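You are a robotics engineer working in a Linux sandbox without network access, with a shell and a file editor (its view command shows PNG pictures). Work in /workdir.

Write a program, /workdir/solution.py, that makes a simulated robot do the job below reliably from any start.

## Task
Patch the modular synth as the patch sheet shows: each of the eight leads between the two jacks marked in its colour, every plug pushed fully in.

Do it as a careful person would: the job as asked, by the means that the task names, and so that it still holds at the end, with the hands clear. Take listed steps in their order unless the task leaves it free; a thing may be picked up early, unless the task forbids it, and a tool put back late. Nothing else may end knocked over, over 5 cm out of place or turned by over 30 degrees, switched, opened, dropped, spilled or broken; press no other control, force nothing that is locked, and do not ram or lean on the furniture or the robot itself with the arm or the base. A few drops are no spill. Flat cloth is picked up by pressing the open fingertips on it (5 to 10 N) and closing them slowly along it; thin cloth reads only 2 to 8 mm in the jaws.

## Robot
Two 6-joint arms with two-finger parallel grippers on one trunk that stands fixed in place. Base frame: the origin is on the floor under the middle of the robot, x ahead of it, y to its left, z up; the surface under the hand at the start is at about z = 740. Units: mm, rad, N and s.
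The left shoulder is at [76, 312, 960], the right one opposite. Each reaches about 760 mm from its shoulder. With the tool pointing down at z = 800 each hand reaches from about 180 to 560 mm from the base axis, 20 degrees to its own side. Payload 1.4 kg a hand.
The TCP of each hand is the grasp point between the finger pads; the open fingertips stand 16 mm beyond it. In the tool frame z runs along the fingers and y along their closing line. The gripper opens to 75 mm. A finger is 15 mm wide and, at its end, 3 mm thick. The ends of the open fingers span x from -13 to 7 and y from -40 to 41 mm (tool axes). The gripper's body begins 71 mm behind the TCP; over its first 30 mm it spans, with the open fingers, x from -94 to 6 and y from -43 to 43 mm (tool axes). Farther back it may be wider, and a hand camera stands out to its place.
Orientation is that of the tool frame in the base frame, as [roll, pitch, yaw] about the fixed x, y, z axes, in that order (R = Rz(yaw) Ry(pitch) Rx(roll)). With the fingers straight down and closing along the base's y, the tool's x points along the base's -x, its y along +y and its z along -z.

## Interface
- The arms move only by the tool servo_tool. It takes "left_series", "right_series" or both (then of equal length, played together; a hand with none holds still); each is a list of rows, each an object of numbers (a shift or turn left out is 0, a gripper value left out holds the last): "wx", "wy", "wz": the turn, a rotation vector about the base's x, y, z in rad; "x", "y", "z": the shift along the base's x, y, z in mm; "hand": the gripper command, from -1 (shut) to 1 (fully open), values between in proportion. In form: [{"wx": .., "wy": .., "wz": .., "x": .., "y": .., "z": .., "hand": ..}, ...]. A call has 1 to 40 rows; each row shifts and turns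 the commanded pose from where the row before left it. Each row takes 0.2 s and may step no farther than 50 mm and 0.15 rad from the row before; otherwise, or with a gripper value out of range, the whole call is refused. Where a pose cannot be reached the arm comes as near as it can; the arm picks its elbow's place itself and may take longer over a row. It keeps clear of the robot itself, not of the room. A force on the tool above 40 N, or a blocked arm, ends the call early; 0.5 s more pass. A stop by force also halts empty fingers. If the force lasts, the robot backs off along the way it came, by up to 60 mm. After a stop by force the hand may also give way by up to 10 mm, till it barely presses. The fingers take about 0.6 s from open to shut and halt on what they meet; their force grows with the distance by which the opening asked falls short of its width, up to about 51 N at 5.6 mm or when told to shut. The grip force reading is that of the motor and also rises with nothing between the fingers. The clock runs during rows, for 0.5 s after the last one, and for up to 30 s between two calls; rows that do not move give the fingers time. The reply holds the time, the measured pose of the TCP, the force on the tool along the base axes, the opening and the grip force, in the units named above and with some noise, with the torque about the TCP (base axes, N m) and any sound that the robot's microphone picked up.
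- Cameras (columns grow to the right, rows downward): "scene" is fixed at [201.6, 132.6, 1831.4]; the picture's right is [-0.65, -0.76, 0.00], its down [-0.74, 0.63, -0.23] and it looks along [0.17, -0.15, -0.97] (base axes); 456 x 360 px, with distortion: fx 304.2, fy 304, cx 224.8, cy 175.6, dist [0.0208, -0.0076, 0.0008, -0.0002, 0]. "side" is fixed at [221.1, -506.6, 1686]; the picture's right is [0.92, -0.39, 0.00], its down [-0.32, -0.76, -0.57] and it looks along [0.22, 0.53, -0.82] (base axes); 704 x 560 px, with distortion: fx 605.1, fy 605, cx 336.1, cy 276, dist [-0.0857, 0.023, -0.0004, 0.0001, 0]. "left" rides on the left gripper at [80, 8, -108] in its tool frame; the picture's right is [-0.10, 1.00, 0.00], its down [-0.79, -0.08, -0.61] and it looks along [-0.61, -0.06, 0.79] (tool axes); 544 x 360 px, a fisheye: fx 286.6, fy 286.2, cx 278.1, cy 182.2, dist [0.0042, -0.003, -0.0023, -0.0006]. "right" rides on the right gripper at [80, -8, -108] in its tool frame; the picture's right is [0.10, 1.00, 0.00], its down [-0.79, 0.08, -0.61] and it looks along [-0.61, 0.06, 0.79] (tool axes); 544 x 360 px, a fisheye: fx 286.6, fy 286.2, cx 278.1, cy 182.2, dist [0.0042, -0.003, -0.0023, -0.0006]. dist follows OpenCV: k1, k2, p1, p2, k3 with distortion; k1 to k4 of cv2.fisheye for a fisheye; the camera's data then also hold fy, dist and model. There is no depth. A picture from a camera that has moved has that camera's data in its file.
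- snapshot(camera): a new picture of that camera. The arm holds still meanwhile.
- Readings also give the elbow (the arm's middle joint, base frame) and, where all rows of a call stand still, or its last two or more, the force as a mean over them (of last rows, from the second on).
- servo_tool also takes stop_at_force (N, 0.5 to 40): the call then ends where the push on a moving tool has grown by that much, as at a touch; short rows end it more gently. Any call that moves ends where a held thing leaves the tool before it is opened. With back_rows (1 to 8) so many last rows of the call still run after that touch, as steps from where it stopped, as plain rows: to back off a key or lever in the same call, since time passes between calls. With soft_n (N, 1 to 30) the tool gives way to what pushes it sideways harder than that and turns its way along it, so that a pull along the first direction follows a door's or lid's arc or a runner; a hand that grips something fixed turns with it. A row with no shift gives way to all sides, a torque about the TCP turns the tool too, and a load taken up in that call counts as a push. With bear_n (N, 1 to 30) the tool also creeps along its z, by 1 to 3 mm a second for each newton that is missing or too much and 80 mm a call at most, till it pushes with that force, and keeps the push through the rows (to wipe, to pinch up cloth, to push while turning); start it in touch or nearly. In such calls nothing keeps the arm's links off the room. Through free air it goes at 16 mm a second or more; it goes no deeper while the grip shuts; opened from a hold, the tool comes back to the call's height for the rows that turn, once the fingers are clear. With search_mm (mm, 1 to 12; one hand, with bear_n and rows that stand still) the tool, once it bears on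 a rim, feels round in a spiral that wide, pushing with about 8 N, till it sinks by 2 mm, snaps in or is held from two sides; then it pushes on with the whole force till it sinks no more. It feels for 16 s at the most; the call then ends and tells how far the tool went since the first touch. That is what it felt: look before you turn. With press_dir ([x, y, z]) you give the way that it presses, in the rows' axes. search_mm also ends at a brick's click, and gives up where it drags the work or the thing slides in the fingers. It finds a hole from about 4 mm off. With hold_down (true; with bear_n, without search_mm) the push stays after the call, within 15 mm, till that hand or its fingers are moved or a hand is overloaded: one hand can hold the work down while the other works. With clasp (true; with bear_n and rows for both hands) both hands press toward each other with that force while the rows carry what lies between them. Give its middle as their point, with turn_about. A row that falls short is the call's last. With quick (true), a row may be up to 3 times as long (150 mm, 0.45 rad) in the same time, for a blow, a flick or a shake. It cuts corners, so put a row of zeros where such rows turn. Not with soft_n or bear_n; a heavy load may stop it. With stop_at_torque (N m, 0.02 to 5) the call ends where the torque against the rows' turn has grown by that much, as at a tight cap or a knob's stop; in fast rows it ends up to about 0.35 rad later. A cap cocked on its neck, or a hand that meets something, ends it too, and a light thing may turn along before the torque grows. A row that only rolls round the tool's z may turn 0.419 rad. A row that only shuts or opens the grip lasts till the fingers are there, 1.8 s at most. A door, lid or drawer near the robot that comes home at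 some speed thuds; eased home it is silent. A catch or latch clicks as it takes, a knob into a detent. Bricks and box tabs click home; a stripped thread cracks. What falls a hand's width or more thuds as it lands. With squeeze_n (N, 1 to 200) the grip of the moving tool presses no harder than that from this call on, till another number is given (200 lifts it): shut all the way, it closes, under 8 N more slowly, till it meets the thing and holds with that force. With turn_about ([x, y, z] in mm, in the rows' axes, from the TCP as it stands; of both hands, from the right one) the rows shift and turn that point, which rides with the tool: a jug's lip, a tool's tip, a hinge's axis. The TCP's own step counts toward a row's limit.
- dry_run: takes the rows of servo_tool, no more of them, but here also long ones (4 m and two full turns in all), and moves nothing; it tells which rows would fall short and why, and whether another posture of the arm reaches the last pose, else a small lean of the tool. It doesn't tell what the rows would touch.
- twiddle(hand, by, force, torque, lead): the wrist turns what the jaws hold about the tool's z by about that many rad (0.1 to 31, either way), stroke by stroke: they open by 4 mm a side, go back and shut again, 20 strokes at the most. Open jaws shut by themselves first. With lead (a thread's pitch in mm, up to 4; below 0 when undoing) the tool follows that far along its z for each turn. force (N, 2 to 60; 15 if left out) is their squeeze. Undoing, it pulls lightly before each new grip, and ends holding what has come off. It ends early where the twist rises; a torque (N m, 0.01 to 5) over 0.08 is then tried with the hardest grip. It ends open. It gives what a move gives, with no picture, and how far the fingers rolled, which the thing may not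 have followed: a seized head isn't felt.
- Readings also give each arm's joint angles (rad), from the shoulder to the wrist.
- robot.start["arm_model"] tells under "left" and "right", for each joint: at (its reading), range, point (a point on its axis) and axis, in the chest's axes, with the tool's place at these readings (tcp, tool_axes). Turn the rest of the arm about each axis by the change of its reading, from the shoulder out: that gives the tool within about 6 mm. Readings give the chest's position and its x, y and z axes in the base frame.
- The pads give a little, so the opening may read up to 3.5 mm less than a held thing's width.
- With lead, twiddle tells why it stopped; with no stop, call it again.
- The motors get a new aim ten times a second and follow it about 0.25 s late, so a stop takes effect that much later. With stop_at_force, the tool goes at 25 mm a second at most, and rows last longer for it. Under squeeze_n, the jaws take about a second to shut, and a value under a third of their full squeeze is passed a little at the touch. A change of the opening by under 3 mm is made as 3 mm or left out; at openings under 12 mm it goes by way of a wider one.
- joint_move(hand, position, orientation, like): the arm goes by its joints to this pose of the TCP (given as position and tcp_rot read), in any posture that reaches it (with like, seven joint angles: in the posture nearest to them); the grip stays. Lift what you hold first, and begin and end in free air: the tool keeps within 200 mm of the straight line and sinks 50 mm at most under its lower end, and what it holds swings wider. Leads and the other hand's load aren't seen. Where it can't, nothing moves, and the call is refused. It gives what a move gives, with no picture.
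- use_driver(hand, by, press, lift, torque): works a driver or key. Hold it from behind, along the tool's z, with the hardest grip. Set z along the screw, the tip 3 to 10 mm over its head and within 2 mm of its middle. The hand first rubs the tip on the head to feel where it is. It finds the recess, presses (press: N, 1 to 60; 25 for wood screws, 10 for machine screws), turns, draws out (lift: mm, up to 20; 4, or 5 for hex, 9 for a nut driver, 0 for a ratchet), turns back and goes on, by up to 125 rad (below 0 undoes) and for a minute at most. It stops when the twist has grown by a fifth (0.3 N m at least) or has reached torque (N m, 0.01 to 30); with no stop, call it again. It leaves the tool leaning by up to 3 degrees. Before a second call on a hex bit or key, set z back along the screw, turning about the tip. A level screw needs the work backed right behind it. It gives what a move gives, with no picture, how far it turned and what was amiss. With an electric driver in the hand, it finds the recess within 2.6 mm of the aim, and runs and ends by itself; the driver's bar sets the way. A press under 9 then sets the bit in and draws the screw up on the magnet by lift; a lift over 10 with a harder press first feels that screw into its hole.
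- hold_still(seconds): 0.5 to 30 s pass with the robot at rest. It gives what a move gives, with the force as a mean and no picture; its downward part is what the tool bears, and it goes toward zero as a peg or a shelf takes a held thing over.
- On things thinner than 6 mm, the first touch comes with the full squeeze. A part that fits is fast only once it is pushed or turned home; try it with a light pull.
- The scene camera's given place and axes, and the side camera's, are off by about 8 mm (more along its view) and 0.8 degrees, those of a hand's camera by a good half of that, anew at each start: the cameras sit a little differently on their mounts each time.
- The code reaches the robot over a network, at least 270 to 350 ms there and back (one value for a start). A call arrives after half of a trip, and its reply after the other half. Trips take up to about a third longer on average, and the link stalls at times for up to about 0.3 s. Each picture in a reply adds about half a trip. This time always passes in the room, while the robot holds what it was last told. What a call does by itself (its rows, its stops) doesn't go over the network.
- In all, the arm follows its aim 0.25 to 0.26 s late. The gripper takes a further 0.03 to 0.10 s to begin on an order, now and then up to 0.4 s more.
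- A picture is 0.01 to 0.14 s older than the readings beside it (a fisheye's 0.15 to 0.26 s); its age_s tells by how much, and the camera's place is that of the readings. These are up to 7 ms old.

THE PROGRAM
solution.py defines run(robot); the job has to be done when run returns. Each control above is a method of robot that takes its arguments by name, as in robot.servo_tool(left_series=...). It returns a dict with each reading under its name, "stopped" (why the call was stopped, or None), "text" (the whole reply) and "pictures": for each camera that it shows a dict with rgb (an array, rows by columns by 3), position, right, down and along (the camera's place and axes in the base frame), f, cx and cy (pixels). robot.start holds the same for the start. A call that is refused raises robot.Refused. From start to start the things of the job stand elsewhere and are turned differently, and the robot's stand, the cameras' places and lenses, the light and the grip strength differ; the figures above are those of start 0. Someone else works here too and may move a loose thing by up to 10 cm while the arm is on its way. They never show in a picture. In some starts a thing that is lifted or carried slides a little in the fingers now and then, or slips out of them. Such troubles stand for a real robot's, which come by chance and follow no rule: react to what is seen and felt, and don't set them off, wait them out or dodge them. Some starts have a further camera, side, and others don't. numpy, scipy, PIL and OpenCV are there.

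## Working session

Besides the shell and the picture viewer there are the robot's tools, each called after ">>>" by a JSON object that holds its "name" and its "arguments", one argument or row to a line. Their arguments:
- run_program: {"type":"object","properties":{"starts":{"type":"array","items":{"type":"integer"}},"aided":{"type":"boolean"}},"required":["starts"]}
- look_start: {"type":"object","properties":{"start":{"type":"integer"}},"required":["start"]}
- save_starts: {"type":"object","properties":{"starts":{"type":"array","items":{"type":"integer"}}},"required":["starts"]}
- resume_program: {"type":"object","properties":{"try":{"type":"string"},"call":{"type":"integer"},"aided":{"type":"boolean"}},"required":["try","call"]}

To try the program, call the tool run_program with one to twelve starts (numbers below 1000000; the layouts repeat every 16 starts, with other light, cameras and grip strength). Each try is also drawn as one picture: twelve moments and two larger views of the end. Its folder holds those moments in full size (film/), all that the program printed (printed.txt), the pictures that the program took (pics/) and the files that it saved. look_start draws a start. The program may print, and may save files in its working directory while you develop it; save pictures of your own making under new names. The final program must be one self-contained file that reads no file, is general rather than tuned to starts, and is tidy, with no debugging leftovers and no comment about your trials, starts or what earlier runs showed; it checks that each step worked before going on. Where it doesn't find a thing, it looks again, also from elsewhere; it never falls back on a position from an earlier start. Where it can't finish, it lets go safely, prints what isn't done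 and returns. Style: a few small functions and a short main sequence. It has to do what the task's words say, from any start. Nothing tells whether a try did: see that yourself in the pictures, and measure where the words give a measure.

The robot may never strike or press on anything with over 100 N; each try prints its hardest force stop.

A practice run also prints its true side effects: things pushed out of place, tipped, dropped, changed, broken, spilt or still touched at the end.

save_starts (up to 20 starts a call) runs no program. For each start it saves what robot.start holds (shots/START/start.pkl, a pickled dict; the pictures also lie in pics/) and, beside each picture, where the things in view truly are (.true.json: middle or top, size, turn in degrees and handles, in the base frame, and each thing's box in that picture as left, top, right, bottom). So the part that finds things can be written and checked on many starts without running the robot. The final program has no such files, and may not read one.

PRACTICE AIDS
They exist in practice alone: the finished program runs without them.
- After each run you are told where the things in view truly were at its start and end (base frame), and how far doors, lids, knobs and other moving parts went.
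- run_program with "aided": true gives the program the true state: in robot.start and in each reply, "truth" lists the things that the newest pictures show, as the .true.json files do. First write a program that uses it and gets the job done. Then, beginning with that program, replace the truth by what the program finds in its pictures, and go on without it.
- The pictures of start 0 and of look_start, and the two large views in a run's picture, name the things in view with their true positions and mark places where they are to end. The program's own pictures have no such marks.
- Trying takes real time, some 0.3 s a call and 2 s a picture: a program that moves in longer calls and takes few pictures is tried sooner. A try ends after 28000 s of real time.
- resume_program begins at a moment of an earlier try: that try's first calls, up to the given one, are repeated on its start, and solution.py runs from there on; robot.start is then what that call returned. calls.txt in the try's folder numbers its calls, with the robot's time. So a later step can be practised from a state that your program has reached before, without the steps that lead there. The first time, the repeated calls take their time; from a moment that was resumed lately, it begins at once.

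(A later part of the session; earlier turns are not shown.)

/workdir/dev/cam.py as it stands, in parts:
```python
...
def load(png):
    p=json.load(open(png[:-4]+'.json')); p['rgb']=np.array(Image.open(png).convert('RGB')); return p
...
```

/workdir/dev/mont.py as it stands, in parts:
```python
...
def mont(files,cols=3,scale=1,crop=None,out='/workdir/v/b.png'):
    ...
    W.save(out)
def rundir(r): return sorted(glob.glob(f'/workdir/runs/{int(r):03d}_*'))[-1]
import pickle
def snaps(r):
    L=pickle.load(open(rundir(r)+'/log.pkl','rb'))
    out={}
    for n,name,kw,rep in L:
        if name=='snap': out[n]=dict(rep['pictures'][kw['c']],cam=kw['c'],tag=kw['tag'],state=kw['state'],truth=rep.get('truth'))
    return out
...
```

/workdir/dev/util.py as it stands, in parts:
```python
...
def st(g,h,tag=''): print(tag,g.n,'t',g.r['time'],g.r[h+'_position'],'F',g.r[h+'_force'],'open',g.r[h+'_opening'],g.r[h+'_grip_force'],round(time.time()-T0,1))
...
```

>>> {"name": "run_program", "arguments": {
  "starts": [1,2,3,4,5,6,7,8],
  "aided": true
}}

```text
start 1: the program ran to its end; ended at 30 s after 22 calls; force stops 0; side effects: none; picture: runs/015_start1/film.png
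truly, at the start (base frame, mm): red synth lead middle [487.0, 323.0, 742.0]; red patch plug middle [499.0, 222.0, 745.0], turned -156.0 degrees; red patch plug middle [537.0, 234.0, 745.0], turned 9.0 degrees; orange synth lead middle [574.0, -416.0, 742.0]; orange patch plug middle [586.0, -314.0, 745.0], turned 171.0 degrees; orange patch plug middle [624.0, -326.0, 745.0], turned -153.0 degrees; yellow synth lead middle [315.0, -401.0, 742.0]; yellow patch plug middle [339.0, -302.0, 745.0], turned 161.0 degrees; yellow patch plug middle [376.0, -319.0, 745.0], turned -131.0 degrees; green synth lead middle [412.0, 207.0, 742.0]; green patch plug middle [378.0, 108.0, 745.0], turned 5.0 degrees; green patch plug middle [417.0, 113.0, 745.0], turned -167.0 degrees; blue synth lead middle [644.0, 313.0, 742.0]; blue patch plug middle [586.0, 228.0, 745.0], turned -36.0 degrees; blue patch plug middle [622.0, 213.0, 745.0], turned -43.0 degrees; purple synth lead middle [424.0, -318.0, 742.0]
truly, at the end (base frame, mm): red synth lead middle [487.0, 323.0, 742.0]; red patch plug middle [499.0, 222.0, 745.0], turned -156.0 degrees; red patch plug middle [537.0, 234.0, 745.0], turned 9.0 degrees; orange synth lead middle [574.0, -416.0, 742.0]; orange patch plug middle [586.0, -314.0, 745.0], turned 171.0 degrees; orange patch plug middle [624.0, -326.0, 745.0], turned -153.0 degrees; yellow synth lead middle [315.0, -401.0, 742.0]; yellow patch plug middle [339.0, -302.0, 745.0], turned 161.0 degrees; yellow patch plug middle [376.0, -319.0, 745.0], turned -131.0 degrees; green synth lead middle [412.0, 207.0, 742.0]; green patch plug middle [378.0, 108.0, 745.0], turned 5.0 degrees; green patch plug middle [417.0, 113.0, 745.0], turned -167.0 degrees; blue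 synth lead middle [644.0, 313.0, 742.0]; blue patch plug middle [586.0, 228.0, 745.0], turned -36.0 degrees; blue patch plug middle [622.0, 213.0, 745.0], turned -43.0 degrees; purple synth lead middle [424.0, -318.0, 742.0]
snap 2 left V1
snap 4 left V2
snap 6 left V3
snap 8 left V4
  off left [2.2 1.  5.1]
snap 10 left V5
  off left [-1.6 -2.8 -3.9]
snap 13 right V1
snap 15 right V2
snap 17 right V3
  off right [-2.9 -0.3 -5.3]
snap 19 right V4
  off right [0.8 1.8 4.8]
snap 21 right V5
real 18.575324773788452 1798569764.2490761

start 2: the program ran to its end; ended at 31 s after 22 calls; force stops 0; side effects: none; picture: runs/015_start2/film.png
truly, at the start (base frame, mm): red synth lead middle [486.0, 377.0, 742.0]; red patch plug middle [500.0, 275.0, 745.0], turned -154.0 degrees; red patch plug middle [538.0, 289.0, 745.0], turned 10.0 degrees; orange synth lead middle [588.0, -379.0, 743.0]; orange patch plug middle [585.0, -278.0, 745.0], turned 174.0 degrees; orange patch plug middle [623.0, -281.0, 745.0], turned 172.0 degrees; yellow synth lead middle [346.0, -294.0, 742.0]; yellow patch plug middle [339.0, -192.0, 745.0], turned -179.0 degrees; yellow patch plug middle [379.0, -197.0, 745.0], turned -143.0 degrees; green synth lead middle [335.0, 237.0, 742.0]; green patch plug middle [332.0, 135.0, 745.0], turned -13.0 degrees; green patch plug middle [371.0, 142.0, 745.0], turned -158.0 degrees; blue synth lead middle [663.0, 370.0, 742.0]; blue patch plug middle [605.0, 286.0, 745.0], turned -36.0 degrees; blue patch plug middle [641.0, 270.0, 745.0], turned -43.0 degrees; purple synth lead middle [408.0, -317.0, 742.0]
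truly, at the end (base frame, mm): red synth lead middle [486.0, 377.0, 742.0]; red patch plug middle [500.0, 275.0, 745.0], turned -154.0 degrees; red patch plug middle [538.0, 289.0, 745.0], turned 10.0 degrees; orange synth lead middle [588.0, -379.0, 743.0]; orange patch plug middle [585.0, -278.0, 745.0], turned 174.0 degrees; orange patch plug middle [623.0, -281.0, 745.0], turned 172.0 degrees; yellow synth lead middle [346.0, -294.0, 742.0]; yellow patch plug middle [339.0, -192.0, 745.0], turned -179.0 degrees; yellow patch plug middle [379.0, -197.0, 745.0], turned -143.0 degrees; green synth lead middle [335.0, 237.0, 742.0]; green patch plug middle [332.0, 135.0, 745.0], turned -13.0 degrees; green patch plug middle [371.0, 142.0, 745.0], turned -158.0 degrees; blue synth lead middle [663.0, 370.0, 742.0]; blue patch plug middle [605.0, 286.0, 745.0], turned -36.0 degrees; blue patch plug middle [641.0, 270.0, 745.0], turned -43.0 degrees; purple synth lead middle [408.0, -317.0, 742.0]
snap 2 left V1
snap 4 left V2
snap 6 left V3
snap 8 left V4
  off left [ 4.5 -0.3  3.3]
snap 10 left V5
snap 13 right V1
snap 15 right V2
  off right [-2.4 -0.7  4.5]
snap 17 right V3
snap 19 right V4
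snap 21 right V5
real 18.500324964523315 1798569775.9810038

start 3: the program ran to its end; ended at 30 s after 22 calls; force stops 0; side effects: none; picture: runs/015_start3/film.png
truly, at the start (base frame, mm): red synth lead middle [546.0, 420.0, 743.0]; red patch plug middle [515.0, 321.0, 745.0], turned 173.0 degrees; red patch plug middle [556.0, 320.0, 745.0], turned -49.0 degrees; orange synth lead middle [602.0, -328.0, 742.0]; orange patch plug middle [587.0, -228.0, 745.0], turned 177.0 degrees; orange patch plug middle [626.0, -228.0, 745.0], turned 177.0 degrees; yellow synth lead middle [391.0, -196.0, 742.0]; yellow patch plug middle [388.0, -93.0, 745.0], turned 179.0 degrees; yellow patch plug middle [427.0, -100.0, 745.0], turned -145.0 degrees; green synth lead middle [371.0, 277.0, 742.0]; green patch plug middle [334.0, 182.0, 745.0], turned -21.0 degrees; green patch plug middle [373.0, 174.0, 745.0], turned 178.0 degrees; blue synth lead middle [595.0, 388.0, 744.0]; blue patch plug middle [585.0, 287.0, 745.0], turned -175.0 degrees; blue patch plug middle [625.0, 289.0, 745.0], turned -174.0 degrees; purple synth lead middle [324.0, -172.0, 742.0]
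truly, at the end (base frame, mm): red synth lead middle [546.0, 420.0, 743.0]; red patch plug middle [515.0, 321.0, 745.0], turned 173.0 degrees; red patch plug middle [556.0, 320.0, 745.0], turned -49.0 degrees; orange synth lead middle [602.0, -328.0, 742.0]; orange patch plug middle [587.0, -228.0, 745.0], turned 177.0 degrees; orange patch plug middle [626.0, -228.0, 745.0], turned 177.0 degrees; yellow synth lead middle [391.0, -196.0, 742.0]; yellow patch plug middle [388.0, -93.0, 745.0], turned 179.0 degrees; yellow patch plug middle [427.0, -100.0, 745.0], turned -145.0 degrees; green synth lead middle [371.0, 277.0, 742.0]; green patch plug middle [334.0, 182.0, 745.0], turned -21.0 degrees; green patch plug middle [373.0, 174.0, 745.0], turned 178.0 degrees; blue synth lead middle [595.0, 388.0, 744.0]; blue patch plug middle [585.0, 287.0, 745.0], turned -175.0 degrees; blue patch plug middle [625.0, 289.0, 745.0], turned -174.0 degrees; purple synth lead middle [324.0, -172.0, 742.0]
snap 2 left V1
snap 4 left V2
snap 6 left V3
snap 8 left V4
snap 10 left V5
snap 13 right V1
snap 15 right V2
snap 17 right V3
snap 19 right V4
snap 21 right V5
real 18.834197521209717 1798569764.287395

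start 4: the program ran to its end; ended at 30 s after 22 calls; force stops 0; side effects: none; picture: runs/015_start4/film.png
truly, at the start (base frame, mm): red synth lead middle [507.0, 469.0, 742.0]; red patch plug middle [508.0, 366.0, 745.0], turned -161.0 degrees; red patch plug middle [547.0, 375.0, 745.0], turned 3.0 degrees; orange synth lead middle [612.0, -246.0, 742.0]; orange patch plug middle [626.0, -144.0, 745.0], turned 170.0 degrees; orange patch plug middle [664.0, -157.0, 745.0], turned -154.0 degrees; yellow synth lead middle [317.0, -260.0, 742.0]; yellow patch plug middle [326.0, -158.0, 745.0], turned 173.0 degrees; yellow patch plug middle [364.0, -169.0, 745.0], turned -108.0 degrees; green synth lead middle [462.0, 310.0, 742.0]; green patch plug middle [391.0, 238.0, 745.0], turned -56.0 degrees; green patch plug middle [424.0, 215.0, 745.0], turned 155.0 degrees; blue synth lead middle [629.0, 480.0, 742.0]; blue patch plug middle [610.0, 379.0, 745.0], turned -11.0 degrees; blue patch plug middle [650.0, 380.0, 745.0], turned -18.0 degrees; purple synth lead middle [424.0, -117.0, 742.0]
truly, at the end (base frame, mm): red synth lead middle [507.0, 469.0, 742.0]; red patch plug middle [508.0, 366.0, 745.0], turned -161.0 degrees; red patch plug middle [547.0, 375.0, 745.0], turned 3.0 degrees; orange synth lead middle [612.0, -246.0, 742.0]; orange patch plug middle [626.0, -144.0, 745.0], turned 170.0 degrees; orange patch plug middle [664.0, -157.0, 745.0], turned -154.0 degrees; yellow synth lead middle [317.0, -260.0, 742.0]; yellow patch plug middle [326.0, -158.0, 745.0], turned 173.0 degrees; yellow patch plug middle [364.0, -169.0, 745.0], turned -108.0 degrees; green synth lead middle [462.0, 310.0, 742.0]; green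 patch plug middle [391.0, 238.0, 745.0], turned -56.0 degrees; green patch plug middle [424.0, 215.0, 745.0], turned 155.0 degrees; blue synth lead middle [629.0, 480.0, 742.0]; blue patch plug middle [610.0, 379.0, 745.0], turned -11.0 degrees; blue patch plug middle [650.0, 380.0, 745.0], turned -18.0 degrees; purple synth lead middle [424.0, -117.0, 742.0]
snap 2 left V1
snap 4 left V2
snap 6 left V3
snap 8 left V4
snap 10 left V5
snap 13 right V1
snap 15 right V2
snap 17 right V3
snap 19 right V4
snap 21 right V5
real 18.99415898323059 1798569774.417309

start 5: the program ran to its end; ended at 31 s after 22 calls; force stops 0; side effects: none; picture: runs/015_start5/film.png
truly, at the start (base frame, mm): red synth lead middle [441.0, 232.0, 742.0]; red patch plug middle [391.0, 143.0, 745.0], turned 169.0 degrees; red patch plug middle [429.0, 130.0, 745.0], turned -27.0 degrees; orange synth lead middle [687.0, -337.0, 742.0]; orange patch plug middle [686.0, -234.0, 745.0], turned 179.0 degrees; orange patch plug middle [725.0, -241.0, 745.0], turned -145.0 degrees; yellow synth lead middle [410.0, -382.0, 742.0]; yellow patch plug middle [350.0, -299.0, 745.0], turned -66.0 degrees; yellow patch plug middle [386.0, -282.0, 745.0], turned -135.0 degrees; green synth lead middle [518.0, 368.0, 745.0]; green patch plug middle [492.0, 271.0, 745.0], turned -96.0 degrees; green patch plug middle [505.0, 270.0, 745.0], turned -99.0 degrees; blue synth lead middle [541.0, 356.0, 742.0]; blue patch plug middle [589.0, 262.0, 745.0], turned 34.0 degrees; blue patch plug middle [603.0, 284.0, 745.0], turned -152.0 degrees; purple synth lead middle [352.0, -266.0, 742.0]
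truly, at the end (base frame, mm): red synth lead middle [441.0, 232.0, 742.0]; red patch plug middle [391.0, 143.0, 745.0], turned 169.0 degrees; red patch plug middle [429.0, 130.0, 745.0], turned -27.0 degrees; orange synth lead middle [687.0, -337.0, 742.0]; orange patch plug middle [686.0, -234.0, 745.0], turned 179.0 degrees; orange patch plug middle [725.0, -241.0, 745.0], turned -145.0 degrees; yellow synth lead middle [410.0, -382.0, 742.0]; yellow patch plug middle [350.0, -299.0, 745.0], turned -66.0 degrees; yellow patch plug middle [386.0, -282.0, 745.0], turned -135.0 degrees; green synth lead middle [518.0, 368.0, 745.0]; green patch plug middle [492.0, 271.0, 745.0], turned -96.0 degrees; green patch plug middle [505.0, 270.0, 745.0], turned -99.0 degrees; blue synth lead middle [541.0, 356.0, 742.0]; blue patch plug middle [589.0, 262.0, 745.0], turned 34.0 degrees; blue patch plug middle [603.0, 284.0, 745.0], turned -152.0 degrees; purple synth lead middle [352.0, -266.0, 742.0]
snap 2 left V1
snap 4 left V2
snap 6 left V3
snap 8 left V4
snap 10 left V5
snap 13 right V1
snap 15 right V2
snap 17 right V3
snap 19 right V4
snap 21 right V5
real 18.79763698577881 1798569764.5427492

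start 6: the program ran to its end; ended at 31 s after 22 calls; force stops 0; side effects: none; picture: runs/015_start6/film.png
truly, at the start (base frame, mm): red synth lead middle [586.0, 291.0, 742.0]; red patch plug middle [561.0, 192.0, 745.0], turned -176.0 degrees; red patch plug middle [601.0, 190.0, 745.0], turned -12.0 degrees; orange synth lead middle [595.0, -390.0, 742.0]; orange patch plug middle [640.0, -299.0, 745.0], turned -75.0 degrees; orange patch plug middle [671.0, -322.0, 745.0], turned 146.0 degrees; yellow synth lead middle [435.0, -263.0, 742.0]; yellow patch plug middle [398.0, -168.0, 745.0], turned -160.0 degrees; yellow patch plug middle [438.0, -161.0, 745.0], turned -131.0 degrees; green synth lead middle [523.0, 274.0, 742.0]; green patch plug middle [482.0, 181.0, 745.0], turned -35.0 degrees; green patch plug middle [521.0, 172.0, 745.0], turned -180.0 degrees; blue synth lead middle [664.0, 214.0, 742.0]; blue patch plug middle [646.0, 113.0, 745.0], turned -12.0 degrees; blue patch plug middle [686.0, 114.0, 745.0], turned -19.0 degrees; purple synth lead middle [452.0, -379.0, 743.0]
truly, at the end (base frame, mm): red synth lead middle [586.0, 291.0, 742.0]; red patch plug middle [561.0, 192.0, 745.0], turned -176.0 degrees; red patch plug middle [601.0, 190.0, 745.0], turned -12.0 degrees; orange synth lead middle [595.0, -390.0, 742.0]; orange patch plug middle [640.0, -299.0, 745.0], turned -75.0 degrees; orange patch plug middle [671.0, -322.0, 745.0], turned 146.0 degrees; yellow synth lead middle [435.0, -263.0, 742.0]; yellow patch plug middle [398.0, -168.0, 745.0], turned -160.0 degrees; yellow patch plug middle [438.0, -161.0, 745.0], turned -131.0 degrees; green synth lead middle [523.0, 274.0, 742.0];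 green patch plug middle [482.0, 181.0, 745.0], turned -35.0 degrees; green patch plug middle [521.0, 172.0, 745.0], turned -180.0 degrees; blue synth lead middle [664.0, 214.0, 742.0]; blue patch plug middle [646.0, 113.0, 745.0], turned -12.0 degrees; blue patch plug middle [686.0, 114.0, 745.0], turned -19.0 degrees; purple synth lead middle [452.0, -379.0, 743.0]
snap 2 left V1
snap 4 left V2
snap 6 left V3
snap 8 left V4
snap 10 left V5
snap 13 right V1
snap 15 right V2
snap 17 right V3
snap 19 right V4
snap 21 right V5
real 18.86162257194519 1798569763.8123586

start 7: the program ran to its end; ended at 30 s after 22 calls; force stops 0; side effects: none; picture: runs/015_start7/film.png
truly, at the start (base frame, mm): red synth lead middle [547.0, 304.0, 743.0]; red patch plug middle [513.0, 209.0, 745.0], turned 174.0 degrees; red patch plug middle [552.0, 202.0, 745.0], turned -178.0 degrees; orange synth lead middle [584.0, -372.0, 742.0]; orange patch plug middle [583.0, -269.0, 745.0], turned 172.0 degrees; orange patch plug middle [622.0, -277.0, 745.0], turned -167.0 degrees; yellow synth lead middle [358.0, -386.0, 742.0]; yellow patch plug middle [332.0, -287.0, 745.0], turned -168.0 degrees; yellow patch plug middle [372.0, -285.0, 745.0], turned -132.0 degrees; green synth lead middle [492.0, 374.0, 742.0]; green patch plug middle [489.0, 271.0, 745.0], turned -9.0 degrees; green patch plug middle [528.0, 278.0, 745.0], turned -176.0 degrees; blue synth lead middle [722.0, 343.0, 742.0]; blue patch plug middle [675.0, 251.0, 745.0], turned -28.0 degrees; blue patch plug middle [714.0, 240.0, 745.0], turned -35.0 degrees; purple synth lead middle [417.0, -381.0, 742.0]
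truly, at the end (base frame, mm): red synth lead middle [547.0, 304.0, 743.0]; red patch plug middle [513.0, 209.0, 745.0], turned 174.0 degrees; red patch plug middle [552.0, 202.0, 745.0], turned -178.0 degrees; orange synth lead middle [584.0, -372.0, 742.0]; orange patch plug middle [583.0, -269.0, 745.0], turned 172.0 degrees; orange patch plug middle [622.0, -277.0, 745.0], turned -167.0 degrees; yellow synth lead middle [358.0, -386.0, 742.0]; yellow patch plug middle [332.0, -287.0, 745.0], turned -168.0 degrees; yellow patch plug middle [372.0, -285.0, 745.0], turned -132.0 degrees; green synth lead middle [492.0, 374.0, 742.0]; green patch plug middle [489.0, 271.0, 745.0], turned -9.0 degrees; green patch plug middle [528.0, 278.0, 745.0], turned -176.0 degrees; blue synth lead middle [722.0, 343.0, 742.0]; blue patch plug middle [675.0, 251.0, 745.0], turned -28.0 degrees; blue patch plug middle [714.0, 240.0, 745.0], turned -35.0 degrees; purple synth lead middle [417.0, -381.0, 742.0]
snap 2 left V1
snap 4 left V2
snap 6 left V3
  off left [-1.1 -1.1 -5.7]
snap 8 left V4
  off left [2.7 0.4 5.6]
snap 10 left V5
snap 13 right V1
snap 15 right V2
snap 17 right V3
snap 19 right V4
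snap 21 right V5
real 18.126043558120728 1798569775.6720073

start 8: the program ran to its end; ended at 30 s after 22 calls; force stops 0; side effects: none; picture: runs/015_start8/film.png
truly, at the start (base frame, mm): red synth lead middle [593.0, 281.0, 743.0]; red patch plug middle [551.0, 188.0, 745.0], turned -13.0 degrees; red patch plug middle [588.0, 179.0, 745.0], turned -13.0 degrees; orange synth lead middle [692.0, -367.0, 742.0]; orange patch plug middle [636.0, -282.0, 745.0], turned -149.0 degrees; orange patch plug middle [673.0, -267.0, 745.0], turned -113.0 degrees; yellow synth lead middle [354.0, -263.0, 742.0]; yellow patch plug middle [381.0, -164.0, 745.0], turned -28.0 degrees; yellow patch plug middle [417.0, -183.0, 745.0], turned -27.0 degrees; green synth lead middle [393.0, 219.0, 743.0]; green patch plug middle [368.0, 121.0, 745.0], turned -11.0 degrees; green patch plug middle [408.0, 120.0, 745.0], turned -175.0 degrees; blue synth lead middle [622.0, 305.0, 743.0]; blue patch plug middle [654.0, 207.0, 745.0], turned -77.0 degrees; blue patch plug middle [672.0, 220.0, 745.0], turned 19.0 degrees; purple synth lead middle [516.0, -386.0, 742.0]
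truly, at the end (base frame, mm): red synth lead middle [593.0, 281.0, 743.0]; red patch plug middle [551.0, 188.0, 745.0], turned -13.0 degrees; red patch plug middle [588.0, 179.0, 745.0], turned -13.0 degrees; orange synth lead middle [692.0, -367.0, 742.0]; orange patch plug middle [636.0, -282.0, 745.0], turned -149.0 degrees; orange patch plug middle [673.0, -267.0, 745.0], turned -113.0 degrees; yellow synth lead middle [354.0, -263.0, 742.0]; yellow patch plug middle [381.0, -164.0, 745.0], turned -28.0 degrees; yellow patch plug middle [417.0, -183.0, 745.0], turned -27.0 degrees; green synth lead middle [393.0, 219.0, 743.0]; green patch plug middle [368.0, 121.0, 745.0], turned -11.0 degrees; green patch plug middle [408.0, 120.0, 745.0], turned -175.0 degrees; blue synth lead middle [622.0, 305.0, 743.0]; blue patch plug middle [654.0, 207.0, 745.0], turned -77.0 degrees; blue patch plug middle [672.0, 220.0, 745.0], turned 19.0 degrees; purple synth lead middle [516.0, -386.0, 742.0]
snap 2 left V1
snap 4 left V2
snap 6 left V3
snap 8 left V4
snap 10 left V5
snap 13 right V1
snap 15 right V2
snap 17 right V3
  off right [-1.6 -1.2 -4.9]
snap 19 right V4
snap 21 right V5
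real 18.246740102767944 1798569774.7485945
```

```bash
cd /workdir; grep -h -E "real|stopped|UNREACH|off" runs/01[5-9]*/printed.txt runs/02*/printed.txt
```

```text
  off left [2.2 1.  5.1]
  off left [-1.6 -2.8 -3.9]
  off right [-2.9 -0.3 -5.3]
  off right [0.8 1.8 4.8]
real 18.575324773788452 1798569764.2490761
  off left [ 4.5 -0.3  3.3]
  off right [-2.4 -0.7  4.5]
real 18.500324964523315 1798569775.9810038
real 18.834197521209717 1798569764.287395
real 18.99415898323059 1798569774.417309
real 18.79763698577881 1798569764.5427492
real 18.86162257194519 1798569763.8123586
  off left [-1.1 -1.1 -5.7]
  off left [2.7 0.4 5.6]
real 18.126043558120728 1798569775.6720073
  off right [-1.6 -1.2 -4.9]
real 18.246740102767944 1798569774.7485945grep: runs/02*/printed.txt: No such file or directory
```

```bash
cd /workdir/dev; cat >> mont.py <<'E'
E
python3 - <<'E'
import re
s=open('/workdir/dev/mont.py').read()
s=s.replace("def rundir(r): return sorted(glob.glob(f'/workdir/runs/{int(r):03d}_*'))[-1]","def rundir(r):\n    r=str(r).split(':'); return sorted(glob.glob(f'/workdir/runs/{int(r[0]):03d}_start'+(r[1] if len(r)>1 else '*')))[-1]")
open('/workdir/dev/mont.py','w').write(s)
E
python3 -c "
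from mont import *
fs=[]
for s in (1,2,3,5,6,8):
    S=snaps(f'15:{s}'); fs+=[S[n]['rgb'] for n in ((2,4,6,8,10) if s%2 else (13,15,17,19,21))]
mont(fs,5,.72)"
```

```text
(no output)
```

View /workdir/v/b.png

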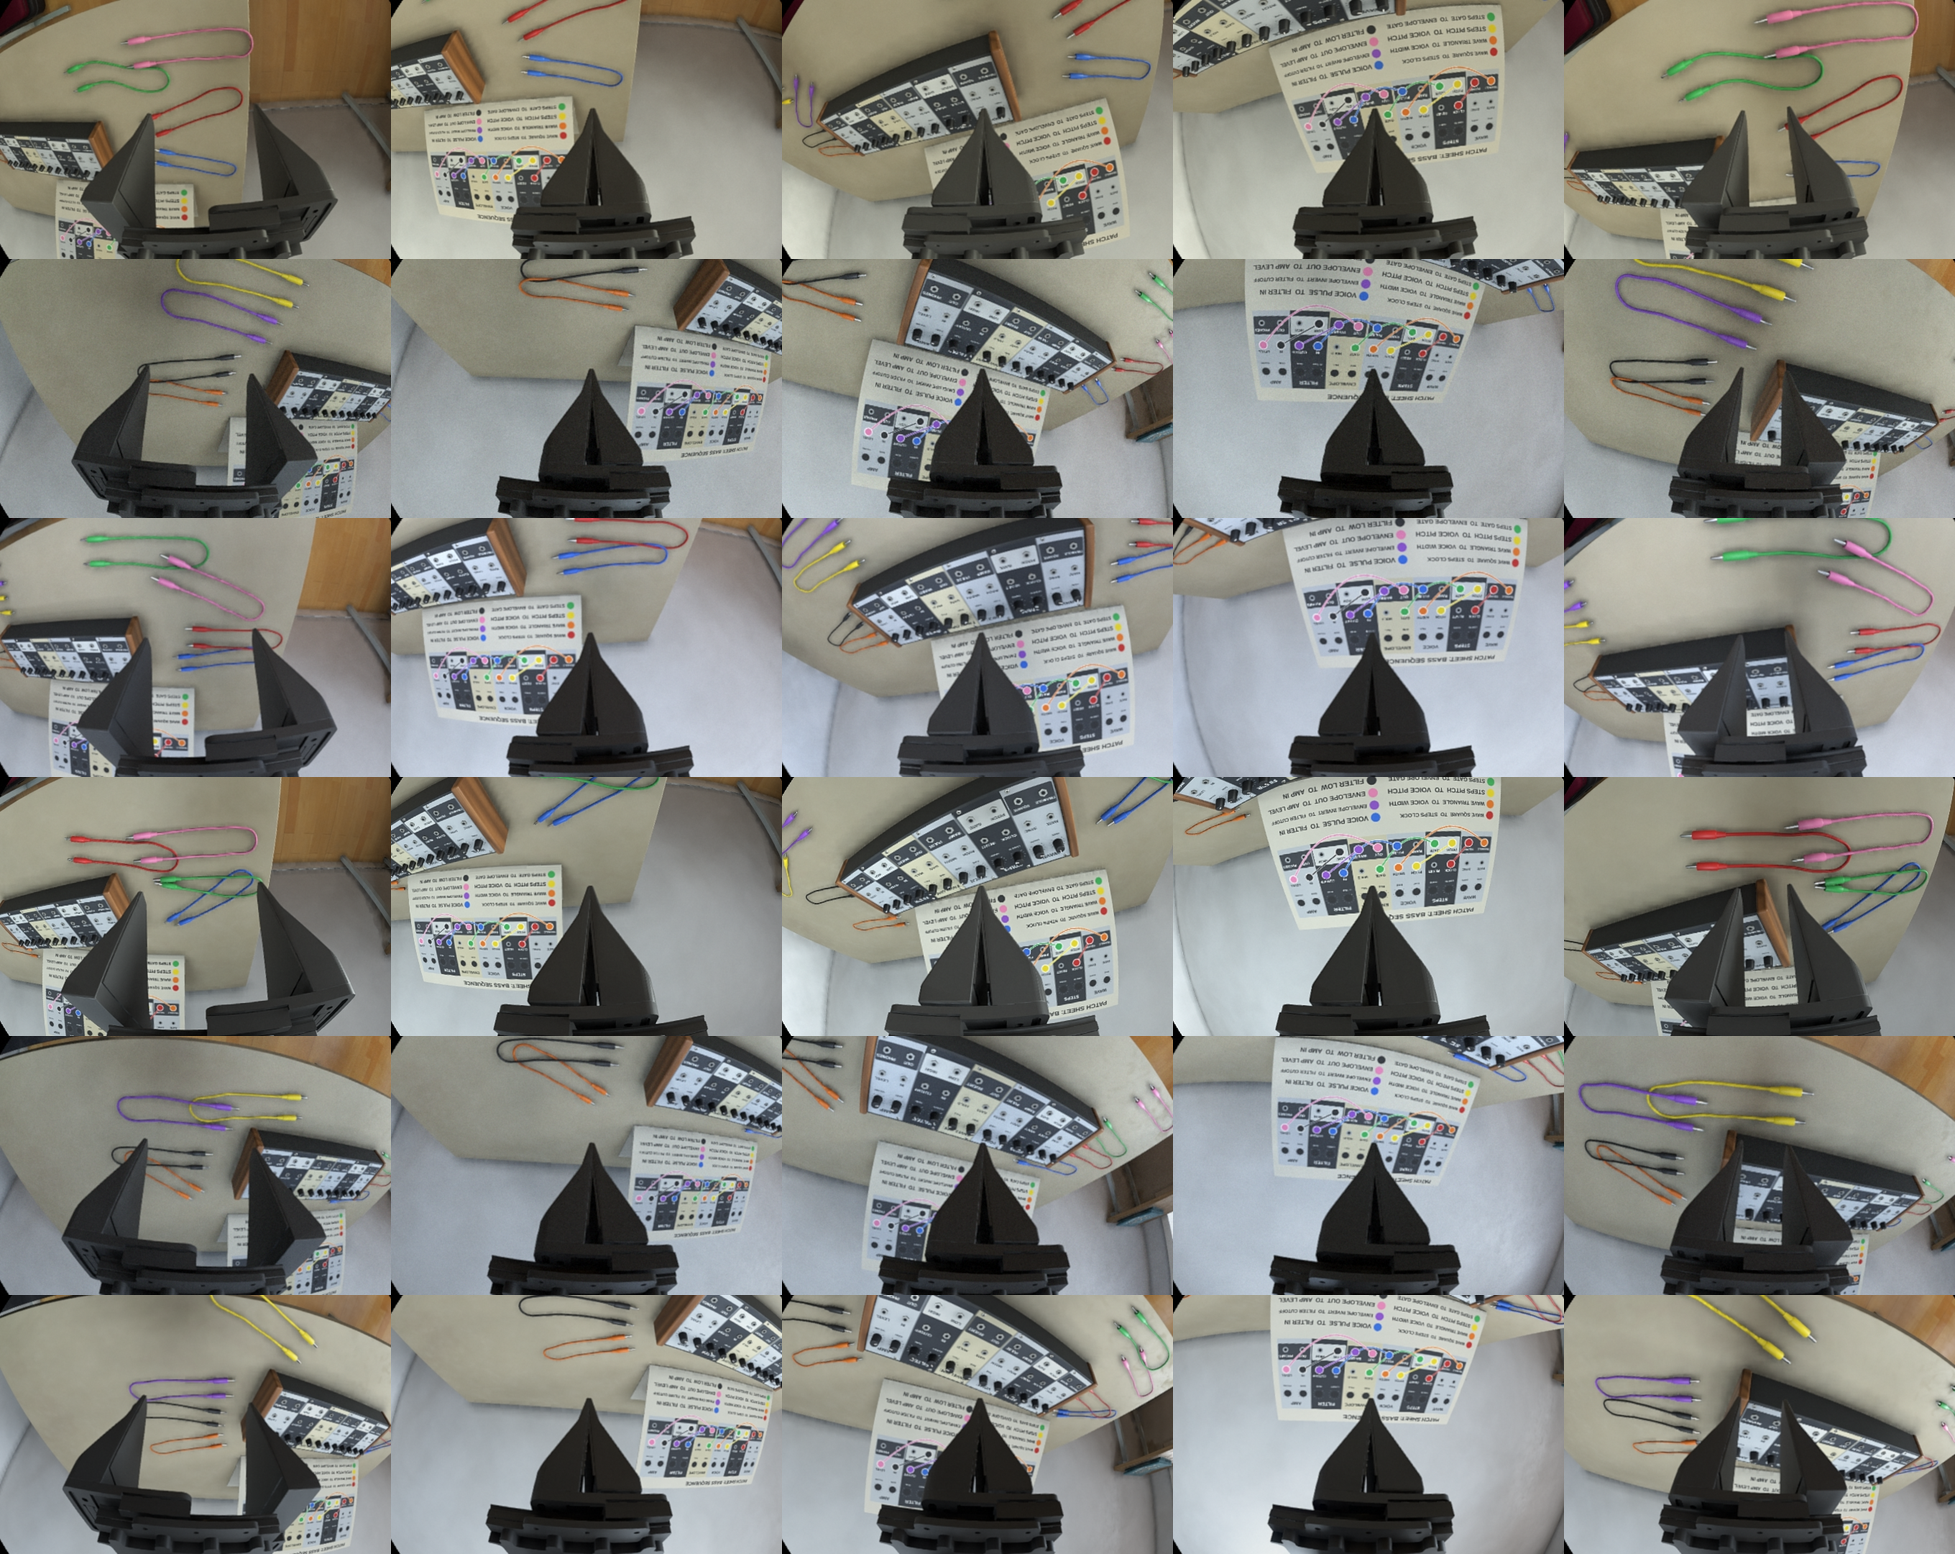

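```bash
mkdir -p /workdir/src; cd /workdir/src; cat > a_geom.py <<'E'
import cv2
import numpy as np
from scipy.spatial.transform import Rotation

SIDE = {'left': 1.0, 'right': -1.0}
OTHER = {'left': 'right', 'right': 'left'}
UP = np.array([0.0, 0.0, 1.0])
TABLE = 740.0
PANEL = 790.0
RNG = np.random.default_rng(0)


# ---------------------------------------------------------------- geometry

def norm(v):
    return np.linalg.norm(v, axis=-1)


def unit(v):
    v = np.asarray(v, float)
    return v / np.maximum(norm(v), 1e-12)[..., None]


def turn(w):
    return Rotation.from_rotvec(w).as_matrix()


def rotvec(R):
    return Rotation.from_matrix(R).as_rotvec()


def about(axis, angle):
    angle = np.asarray(angle, float)
    R = np.zeros(angle.shape + (3, 3))
    i, j = (axis + 1) % 3, (axis + 2) % 3
    R[..., axis, axis] = 1
    R[..., i, i] = R[..., j, j] = np.cos(angle)
    R[..., j, i] = np.sin(angle)
    R[..., i, j] = -np.sin(angle)
    return R


def heading(angle):
    return np.stack([np.cos(angle), np.sin(angle), 0 * np.asarray(angle)], -1)


def grid(*axes):
    return [a.ravel() for a in np.meshgrid(*axes, indexing='ij')]


def maximise(score, spread, rounds=7, count=300):
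    """Cross-entropy search around zero; score takes one candidate in each row."""
    spread = np.asarray(spread, float)
    mean, cov = np.zeros(len(spread)), np.diag(spread ** 2)
    best = mean
    for i in range(rounds):
        x = np.vstack([best, RNG.multivariate_normal(mean, cov, count * (3 if i == 0 else 1))])
        value = score(x)
        top = np.argsort(-value)[:count // 10]
        best, mean = x[top[0]], x[top].mean(0)
        cov = 1.2 * np.cov(x[top].T) + np.diag(spread ** 2) * 1e-4
    return best, value[top[0]]


# ---------------------------------------------------------------- arm model

DOWN = np.diag([-1.0, 1.0, -1.0])
WRIST_TO_TCP = np.array([44.0, 0.0, 166.3])
Q_LOW = np.array([-2.583, -1.535, 0.035, -1.535, 0.035, -2.059])
Q_HIGH = np.array([3.019, 2.059, 3.054, 1.535, 3.106, 2.059])


def leaning(azimuth, lean, roll=0.0):
    """Tool axes for fingers that lean toward an azimuth, the camera underneath."""
    return about(2, azimuth) @ about(0, roll) @ about(1, -np.asarray(lean)) @ DOWN


def forward(hand, q):
    """TCP, tool axes and the places of shoulder, elbow and both wrist joints."""
    s = SIDE[hand]
    R1 = about(2, -s * q[..., 0])
    R2 = R1 @ about(1, q[..., 1])
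    R3 = R2 @ about(1, q[..., 2] - np.pi / 2)
    R4 = R3 @ about(1, q[..., 3] - np.pi / 2)
    R = R4 @ about(0, s * (q[..., 4] - np.pi / 2)) @ about(2, s * q[..., 5]) @ DOWN
    shoulder = np.array([60, 300 * s, 960.1]) + R1 @ [20, 0, 0]
    elbow = shoulder + R2 @ [0, 0, 264]
    pitch = elbow + R3 @ [245, 0, 60]
    wrist = pitch + R4 @ [0, 0, -74]
    return wrist + R @ WRIST_TO_TCP, R, np.stack([shoulder, elbow, pitch, wrist], -2)


def inverse(hand, p, R):
    """Joint angles for a tool pose, and the room left to the nearest limit (rad)."""
    s = SIDE[hand]
    w = p - R @ WRIST_TO_TCP - [60, 300 * s, 960.1]
    azimuth = np.arctan2(w[..., 1], w[..., 0])
    M = about(2, -azimuth) @ R @ DOWN
    pitch = np.arctan2(M[..., 0, 2], M[..., 2, 2])
    yaw = -np.arcsin(np.clip(M[..., 1, 2], -1, 1))
    roll = np.arctan2(M[..., 1, 0], M[..., 1, 1])
    r = np.hypot(w[..., 0], w[..., 1]) - 20 + 74 * np.sin(pitch)
    z = w[..., 2] + 74 * np.cos(pitch)
    span, forearm = np.hypot(r, z), np.hypot(245, 60)
    upper = np.arctan2(r, z) - np.arccos(np.clip((span ** 2 + 264 ** 2 - forearm ** 2) / (528 * span), -1, 1))
    lower = np.arctan2(60, 245) - np.arctan2(z - 264 * np.cos(upper), r - 264 * np.sin(upper))
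    q = np.stack([-s * azimuth, upper, lower - upper + np.pi / 2, pitch - lower + np.pi / 2,
                  s * yaw + np.pi / 2, s * roll], -1)
    return q, np.minimum(np.minimum(q - Q_LOW, Q_HIGH - q).min(-1), (264 + forearm - span) / 100)


def jacobian(hand, q, point):
    """Motion (mm, rad) of a point that rides on the tool, for each joint."""
    p, R, _ = forward(hand, q)
    ps, Rs, _ = forward(hand, q + 1e-5 * np.eye(6))
    return np.c_[ps + Rs @ (R.T @ (point - p)) - point, rotvec(Rs @ R.T)].T / 1e-5

E
cat > b_view.py <<'E'

# ---------------------------------------------------------------- pictures

def sample(image, uv):
    """Bilinear values at pixel positions of any shape; zero outside the image."""
    flat = np.asarray(uv, np.float32).reshape(-1, 2)
    padded = np.zeros((-(-len(flat) // 512) * 512, 2), np.float32)
    padded[:len(flat)] = flat
    values = cv2.remap(image, padded.reshape(-1, 512, 2), None, cv2.INTER_LINEAR)
    return values.reshape((-1,) + image.shape[2:])[:len(flat)].reshape(uv.shape[:-1] + image.shape[2:])


class View:
    """A fisheye picture with the camera's place t and axes R."""

    def __init__(self, picture, t, R):
        self.rgb = picture['rgb'].astype(np.float32)
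        self.focal = np.array([picture['f'], picture['fy']])
        self.centre = np.array([picture['cx'], picture['cy']])
        self.dist = np.r_[picture['dist'][::-1], 1.0]
        self.grey = np.log(self.rgb.mean(2) + 20)
        self.clear = np.ones(self.grey.shape, np.float32)
        self.t, self.R = t, R

    def pixel(self, X):
        r = np.hypot(X[..., 0], X[..., 1]) + 1e-9
        angle = np.arctan2(r, X[..., 2])
        return self.centre + self.focal * X[..., :2] * (angle * np.polyval(self.dist, angle ** 2) / r)[..., None]

    def project(self, X):
        return self.pixel((X - self.t) @ self.R)

    def ray(self, uv):
        xy = (np.asarray(uv, float) - self.centre) / self.focal
        r = norm(xy) + 1e-9
        angle = r
        for _ in range(6):
            angle = r / np.polyval(self.dist, angle ** 2)
        return np.concatenate([xy * (np.sin(angle) / r)[..., None], np.cos(angle)[..., None]], -1) @ self.R.T

    def at_height(self, uv, z):
        ray = self.ray(uv)
        return self.t + ray * ((z - self.t[2]) / ray[..., 2])[..., None]


def fit_regions(view, X, tone, pivot, shift, lean):
    """Camera pose in which the points X best show their light (1) or dark (-1) tone."""
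    image = np.dstack([cv2.GaussianBlur(view.grey, (0, 0), 1.2), view.clear])
    spread = np.array([lean] * 3 + [shift] * 3)

    def poses(x):
        D = turn(x[..., :3])
        return pivot + D @ (view.t - pivot) + x[..., 3:], D @ view.R

    def score(x):
        t, R = poses(x)
        values = sample(image, view.pixel((X - t[:, None]) @ R))
        return correlation(values[..., 0], tone, values[..., 1] > 0.99) - 0.004 * ((x / spread) ** 2).sum(1)

    best, value = maximise(score, spread)
    view.t, view.R = poses(best)
    return value


def correlation(values, tone, seen):
    count = np.maximum(seen.sum(-1, keepdims=True), 1)
    a = (values - (values * seen).sum(-1, keepdims=True) / count) * seen
    b = (tone - (tone * seen).sum(-1, keepdims=True) / count) * seen
    return (a * b).sum(-1) / np.sqrt((a * a).sum(-1) * (b * b).sum(-1) + 1e-6) * np.minimum(count[..., 0] / 90, 1)


def fit_edges(view, X, along, lighter, shift=20.0, lean=0.1, reaches=(6, 4, 3, 2, 2)):
    """Refines the camera pose on known edges; gives the numbers of edge points met and in sight."""
    smooth = cv2.GaussianBlur(view.grey, (0, 0), 0.7)
    slope = np.dstack([cv2.Sobel(smooth, -1, 1, 0), cv2.Sobel(smooth, -1, 0, 1)]) / 8
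    t0, R0 = view.t, view.R
    prior = np.diag([lean ** -2] * 3 + [shift ** -2] * 3)
    for reach in reaches:
        uv = view.project(X)
        normal = unit((view.project(X + along) - uv)[:, ::-1] * [1, -1])
        normal *= np.sign(((view.project(X + lighter) - uv) * normal).sum(1))[:, None]
        steps = np.arange(-reach - 1, reach + 1.1, 0.5)
        rise = (sample(slope, uv[:, None] + steps[:, None] * normal[:, None]) * normal[:, None]).sum(2)
        peak = rise[:, 1:-1].argmax(1) + 1
        a, b, c = (rise[np.arange(len(X)), peak + k] for k in (-1, 0, 1))
        goal = uv + normal * (steps[peak] + 0.25 * (a - c) / np.minimum(a - 2 * b + c, -1e-6))[:, None]
        seen = sample(view.clear, uv) > 0.99
        found = seen & (b > 0.04) & (b >= a) & (b >= c)
        for _ in range(4):
            Y = (X - view.t) @ view.R
            uv = view.pixel(Y)
            miss = ((goal - uv) * normal).sum(1)
            D = np.stack([((view.pixel(Y + 0.01 * e) - uv) * normal).sum(1) * 100 for e in np.eye(3)], 1)
            J = np.c_[np.cross(D, Y), -D @ view.R.T]
            weight = 4 * found / (1 + (4 * miss / reach) ** 2) ** 2
            view.information = J.T @ (J * weight[:, None]) + prior
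            step = np.linalg.solve(view.information,
                                   J.T @ (weight * miss) + prior @ np.r_[rotvec(view.R.T @ R0), t0 - view.t])
            view.t, view.R = view.t + step[3:], view.R @ turn(step[:3])
    return (found & (np.abs(miss) < 0.8)).sum(), seen.sum()

E
cd /workdir/dev; cat > lib.py <<'E'
import glob,pickle,sys
for f in sorted(glob.glob('/workdir/src/[a-y]_*.py')): exec(compile(open(f).read(),f,'exec'))
np.set_printoptions(precision=2,suppress=True,linewidth=200)
from mont import mont,snaps,rundir
def start(s): return pickle.load(open(f'/workdir/shots/{s}/start.pkl','rb'))
def given(p):
    u,_,v=np.linalg.svd(np.array([p['right'],p['down'],p['along']],float).T); return np.array(p['position'],float),u@v
def rpose(st,h): return np.array(st[h+'_position']),Rotation.from_euler('xyz',st[h+'_tcp_rot']).as_matrix()
def draw(im,uv,s,col=(255,0,0),r=1):
    for u in np.asarray(uv).reshape(-1,2):
        if np.abs(u).max()<5000: cv2.circle(im,tuple(((u+.5)*s*16-8).astype(int)),int(r*16),col,-1,cv2.LINE_AA,4)
    return im
def big(rgb,s): return cv2.resize(np.clip(rgb,0,255).astype(np.uint8),None,fx=s,fy=s,interpolation=cv2.INTER_CUBIC)
E
cat > t9.py <<'E'
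from lib import *
def finger_edges():
    z=np.arange(14,-31,-2.); y=np.interp(-z,[-16,-14,-10,-5,0,10,20,30],[39.7,40.1,40.8,41.7,42.4,44.4,48.2,52.45])
    x=np.interp(-z,[-14,-10,0,30],[-7.,-11,-18.9,-36.9])
    X,A,L=[],[],[]
    for s in (1,-1):
        o=np.c_[7+0*z,s*y,z]; i=np.c_[x,s*37.5+0*z,z]
        for P,l in((o,[0,s,0]),(i,[0,-s,0])):
            X+=list(P); A+=list(unit(np.gradient(P,axis=0))); L+=[l]*len(P)
        for xx in(-3,0,3): X.append([xx,s*37.5,16]); A.append([1,0,0]); L.append([0,-s,0.5])
        X+=[[7,s*38.6,16]]*4; A+=[[0,1,0]]*4; L+=[[0,0,1]]*4
    return map(np.array,(X,A,L))
X,A,L=finger_edges(); out=[]
for s in range(1,9):
    S=snaps(f'15:{s}'); st=start(s)
    for h,n in(('left',2),('right',13)):
        p=dict(st['pictures'][h]); t,R=given(p); P,Q=rpose(st,h); p['rgb']=np.maximum(p['rgb'],S[n]['rgb'])
        v=View(p,Q.T@(t-P),Q.T@R); t0,R0=v.t,v.R
        pts=np.r_[X+2*L,X-1.2*L,X+5*L]; tone=np.r_[np.ones(len(X)),-np.ones(len(X)),np.ones(len(X))]
        sc=fit_regions(v,pts,tone,v.t,7,.01); m=fit_edges(v,X,A,L,10,.01,(4,3,2,2))
        print(s,h,t0,v.t,np.degrees(rotvec(v.R@R0.T)),round(sc,2),m,np.sqrt(np.diag(np.linalg.inv(v.information)))*[57,57,57,1,1,1],v.project(np.array([7,0,16.])),p['f'])
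        if s in(2,3,5,6): out.append(draw(big(p['rgb'],3),v.project(X),3)[400:860,400:1260])
mont(out,2,1)
E
python3 t9.py
```

```text
1 left [  79.88    7.92 -108.34] [  81.53    8.11 -109.  ] [0.2  0.34 0.68] 0.88 (np.int64(102), np.int64(106)) [0.2  0.31 0.14 0.33 0.88 0.35] [279.54 150.08] 286.6
1 right [  80.11   -6.86 -108.05] [ 76.87 -11.33 -95.87] [0.15 0.25 0.35] 0.88 (np.int64(95), np.int64(106)) [0.16 0.24 0.1  0.27 0.6  0.32] [289.13 156.09] 286.6
2 left [  79.86    7.97 -108.17] [  82.93    8.71 -107.08] [0.64 0.16 0.4 ] 0.93 (np.int64(97), np.int64(106)) [0.21 0.32 0.15 0.35 0.9  0.38] [279.11 153.02] 286.6
2 right [  78.67   -7.58 -107.93] [  86.06   -8.99 -109.88] [-0.38 -0.4  -0.04] 0.97 (np.int64(106), np.int64(106)) [0.18 0.25 0.1  0.32 0.69 0.37] [278.54 152.56] 286.6
3 left [  79.61    8.04 -108.19] [  83.01    8.37 -104.22] [-0.07  0.6   0.24] 0.93 (np.int64(99), np.int64(106)) [0.18 0.24 0.11 0.29 0.66 0.36] [276.9  159.03] 286.6
3 right [  79.91   -8.8  -108.15] [  82.13   -4.41 -116.16] [-0.1   0.29 -0.14] 0.97 (np.int64(106), np.int64(106)) [0.18 0.29 0.11 0.33 0.82 0.35] [271.69 142.99] 286.6
4 left [  79.81    7.75 -108.09] [ 75.17   8.53 -98.91] [ 0.3   0.13 -0.02] 0.92 (np.int64(96), np.int64(106)) [0.15 0.24 0.1  0.26 0.62 0.29] [275.28 148.66] 286.6
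4 right [  80.51   -7.02 -108.12] [  79.39   -0.01 -108.14] [-0.18  0.13 -0.22] 0.98 (np.int64(106), np.int64(106)) [0.17 0.27 0.1  0.28 0.72 0.32] [262.37 144.92] 286.6
5 left [  79.99    7.71 -107.98] [ 74.46   8.25 -93.99] [ 0.09 -0.33  0.38] 0.9 (np.int64(95), np.int64(106)) [0.17 0.3  0.14 0.24 0.77 0.28] [276.01 150.71] 286.6
5 right [  80.18   -6.72 -108.25] [  80.72   -7.1  -107.74] [ 0.22  0.44 -0.01] 0.99 (np.int64(106), np.int64(106)) [0.16 0.25 0.1  0.28 0.66 0.32] [278.76 150.62] 286.6
6 left [  80.11    7.96 -108.13] [ 77.17   9.68 -93.17] [ 0.01 -0.08 -0.17] 0.94 (np.int64(97), np.int64(106)) [0.16 0.23 0.1  0.25 0.57 0.29] [271.28 157.84] 286.6
6 right [  81.19   -7.72 -107.96] [  79.42   -8.54 -105.36] [-0.12 -0.06 -0.39] 0.94 (np.int64(99), np.int64(106)) [0.17 0.25 0.1  0.31 0.66 0.34] [279.32 148.03] 286.6
7 left [  79.78    7.64 -108.43] [  78.29   10.46 -105.01] [-0.46  0.28 -0.04] 0.95 (np.int64(98), np.int64(106)) [0.17 0.26 0.1  0.3  0.69 0.33] [268.95 148.73] 286.6
7 right [  80.47   -6.98 -108.05] [  81.8   -10.22 -112.85] [-0.1  -0.16 -0.3 ] 0.91 (np.int64(101), np.int64(106)) [0.17 0.26 0.1  0.32 0.7  0.35] [282.33 144.49] 286.6
8 left [  79.93    7.63 -108.22] [  75.71    5.94 -101.19] [-0.16  0.64 -0.09] 0.95 (np.int64(103), np.int64(106)) [0.16 0.25 0.1  0.27 0.64 0.31] [278.99 148.9 ] 286.6
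8 right [  80.85   -8.04 -107.83] [  78.89   -5.08 -110.96] [-0.22  0.44  0.81] 0.98 (np.int64(106), np.int64(106)) [0.16 0.26 0.1  0.29 0.72 0.32] [275.33 143.23] 286.6
```

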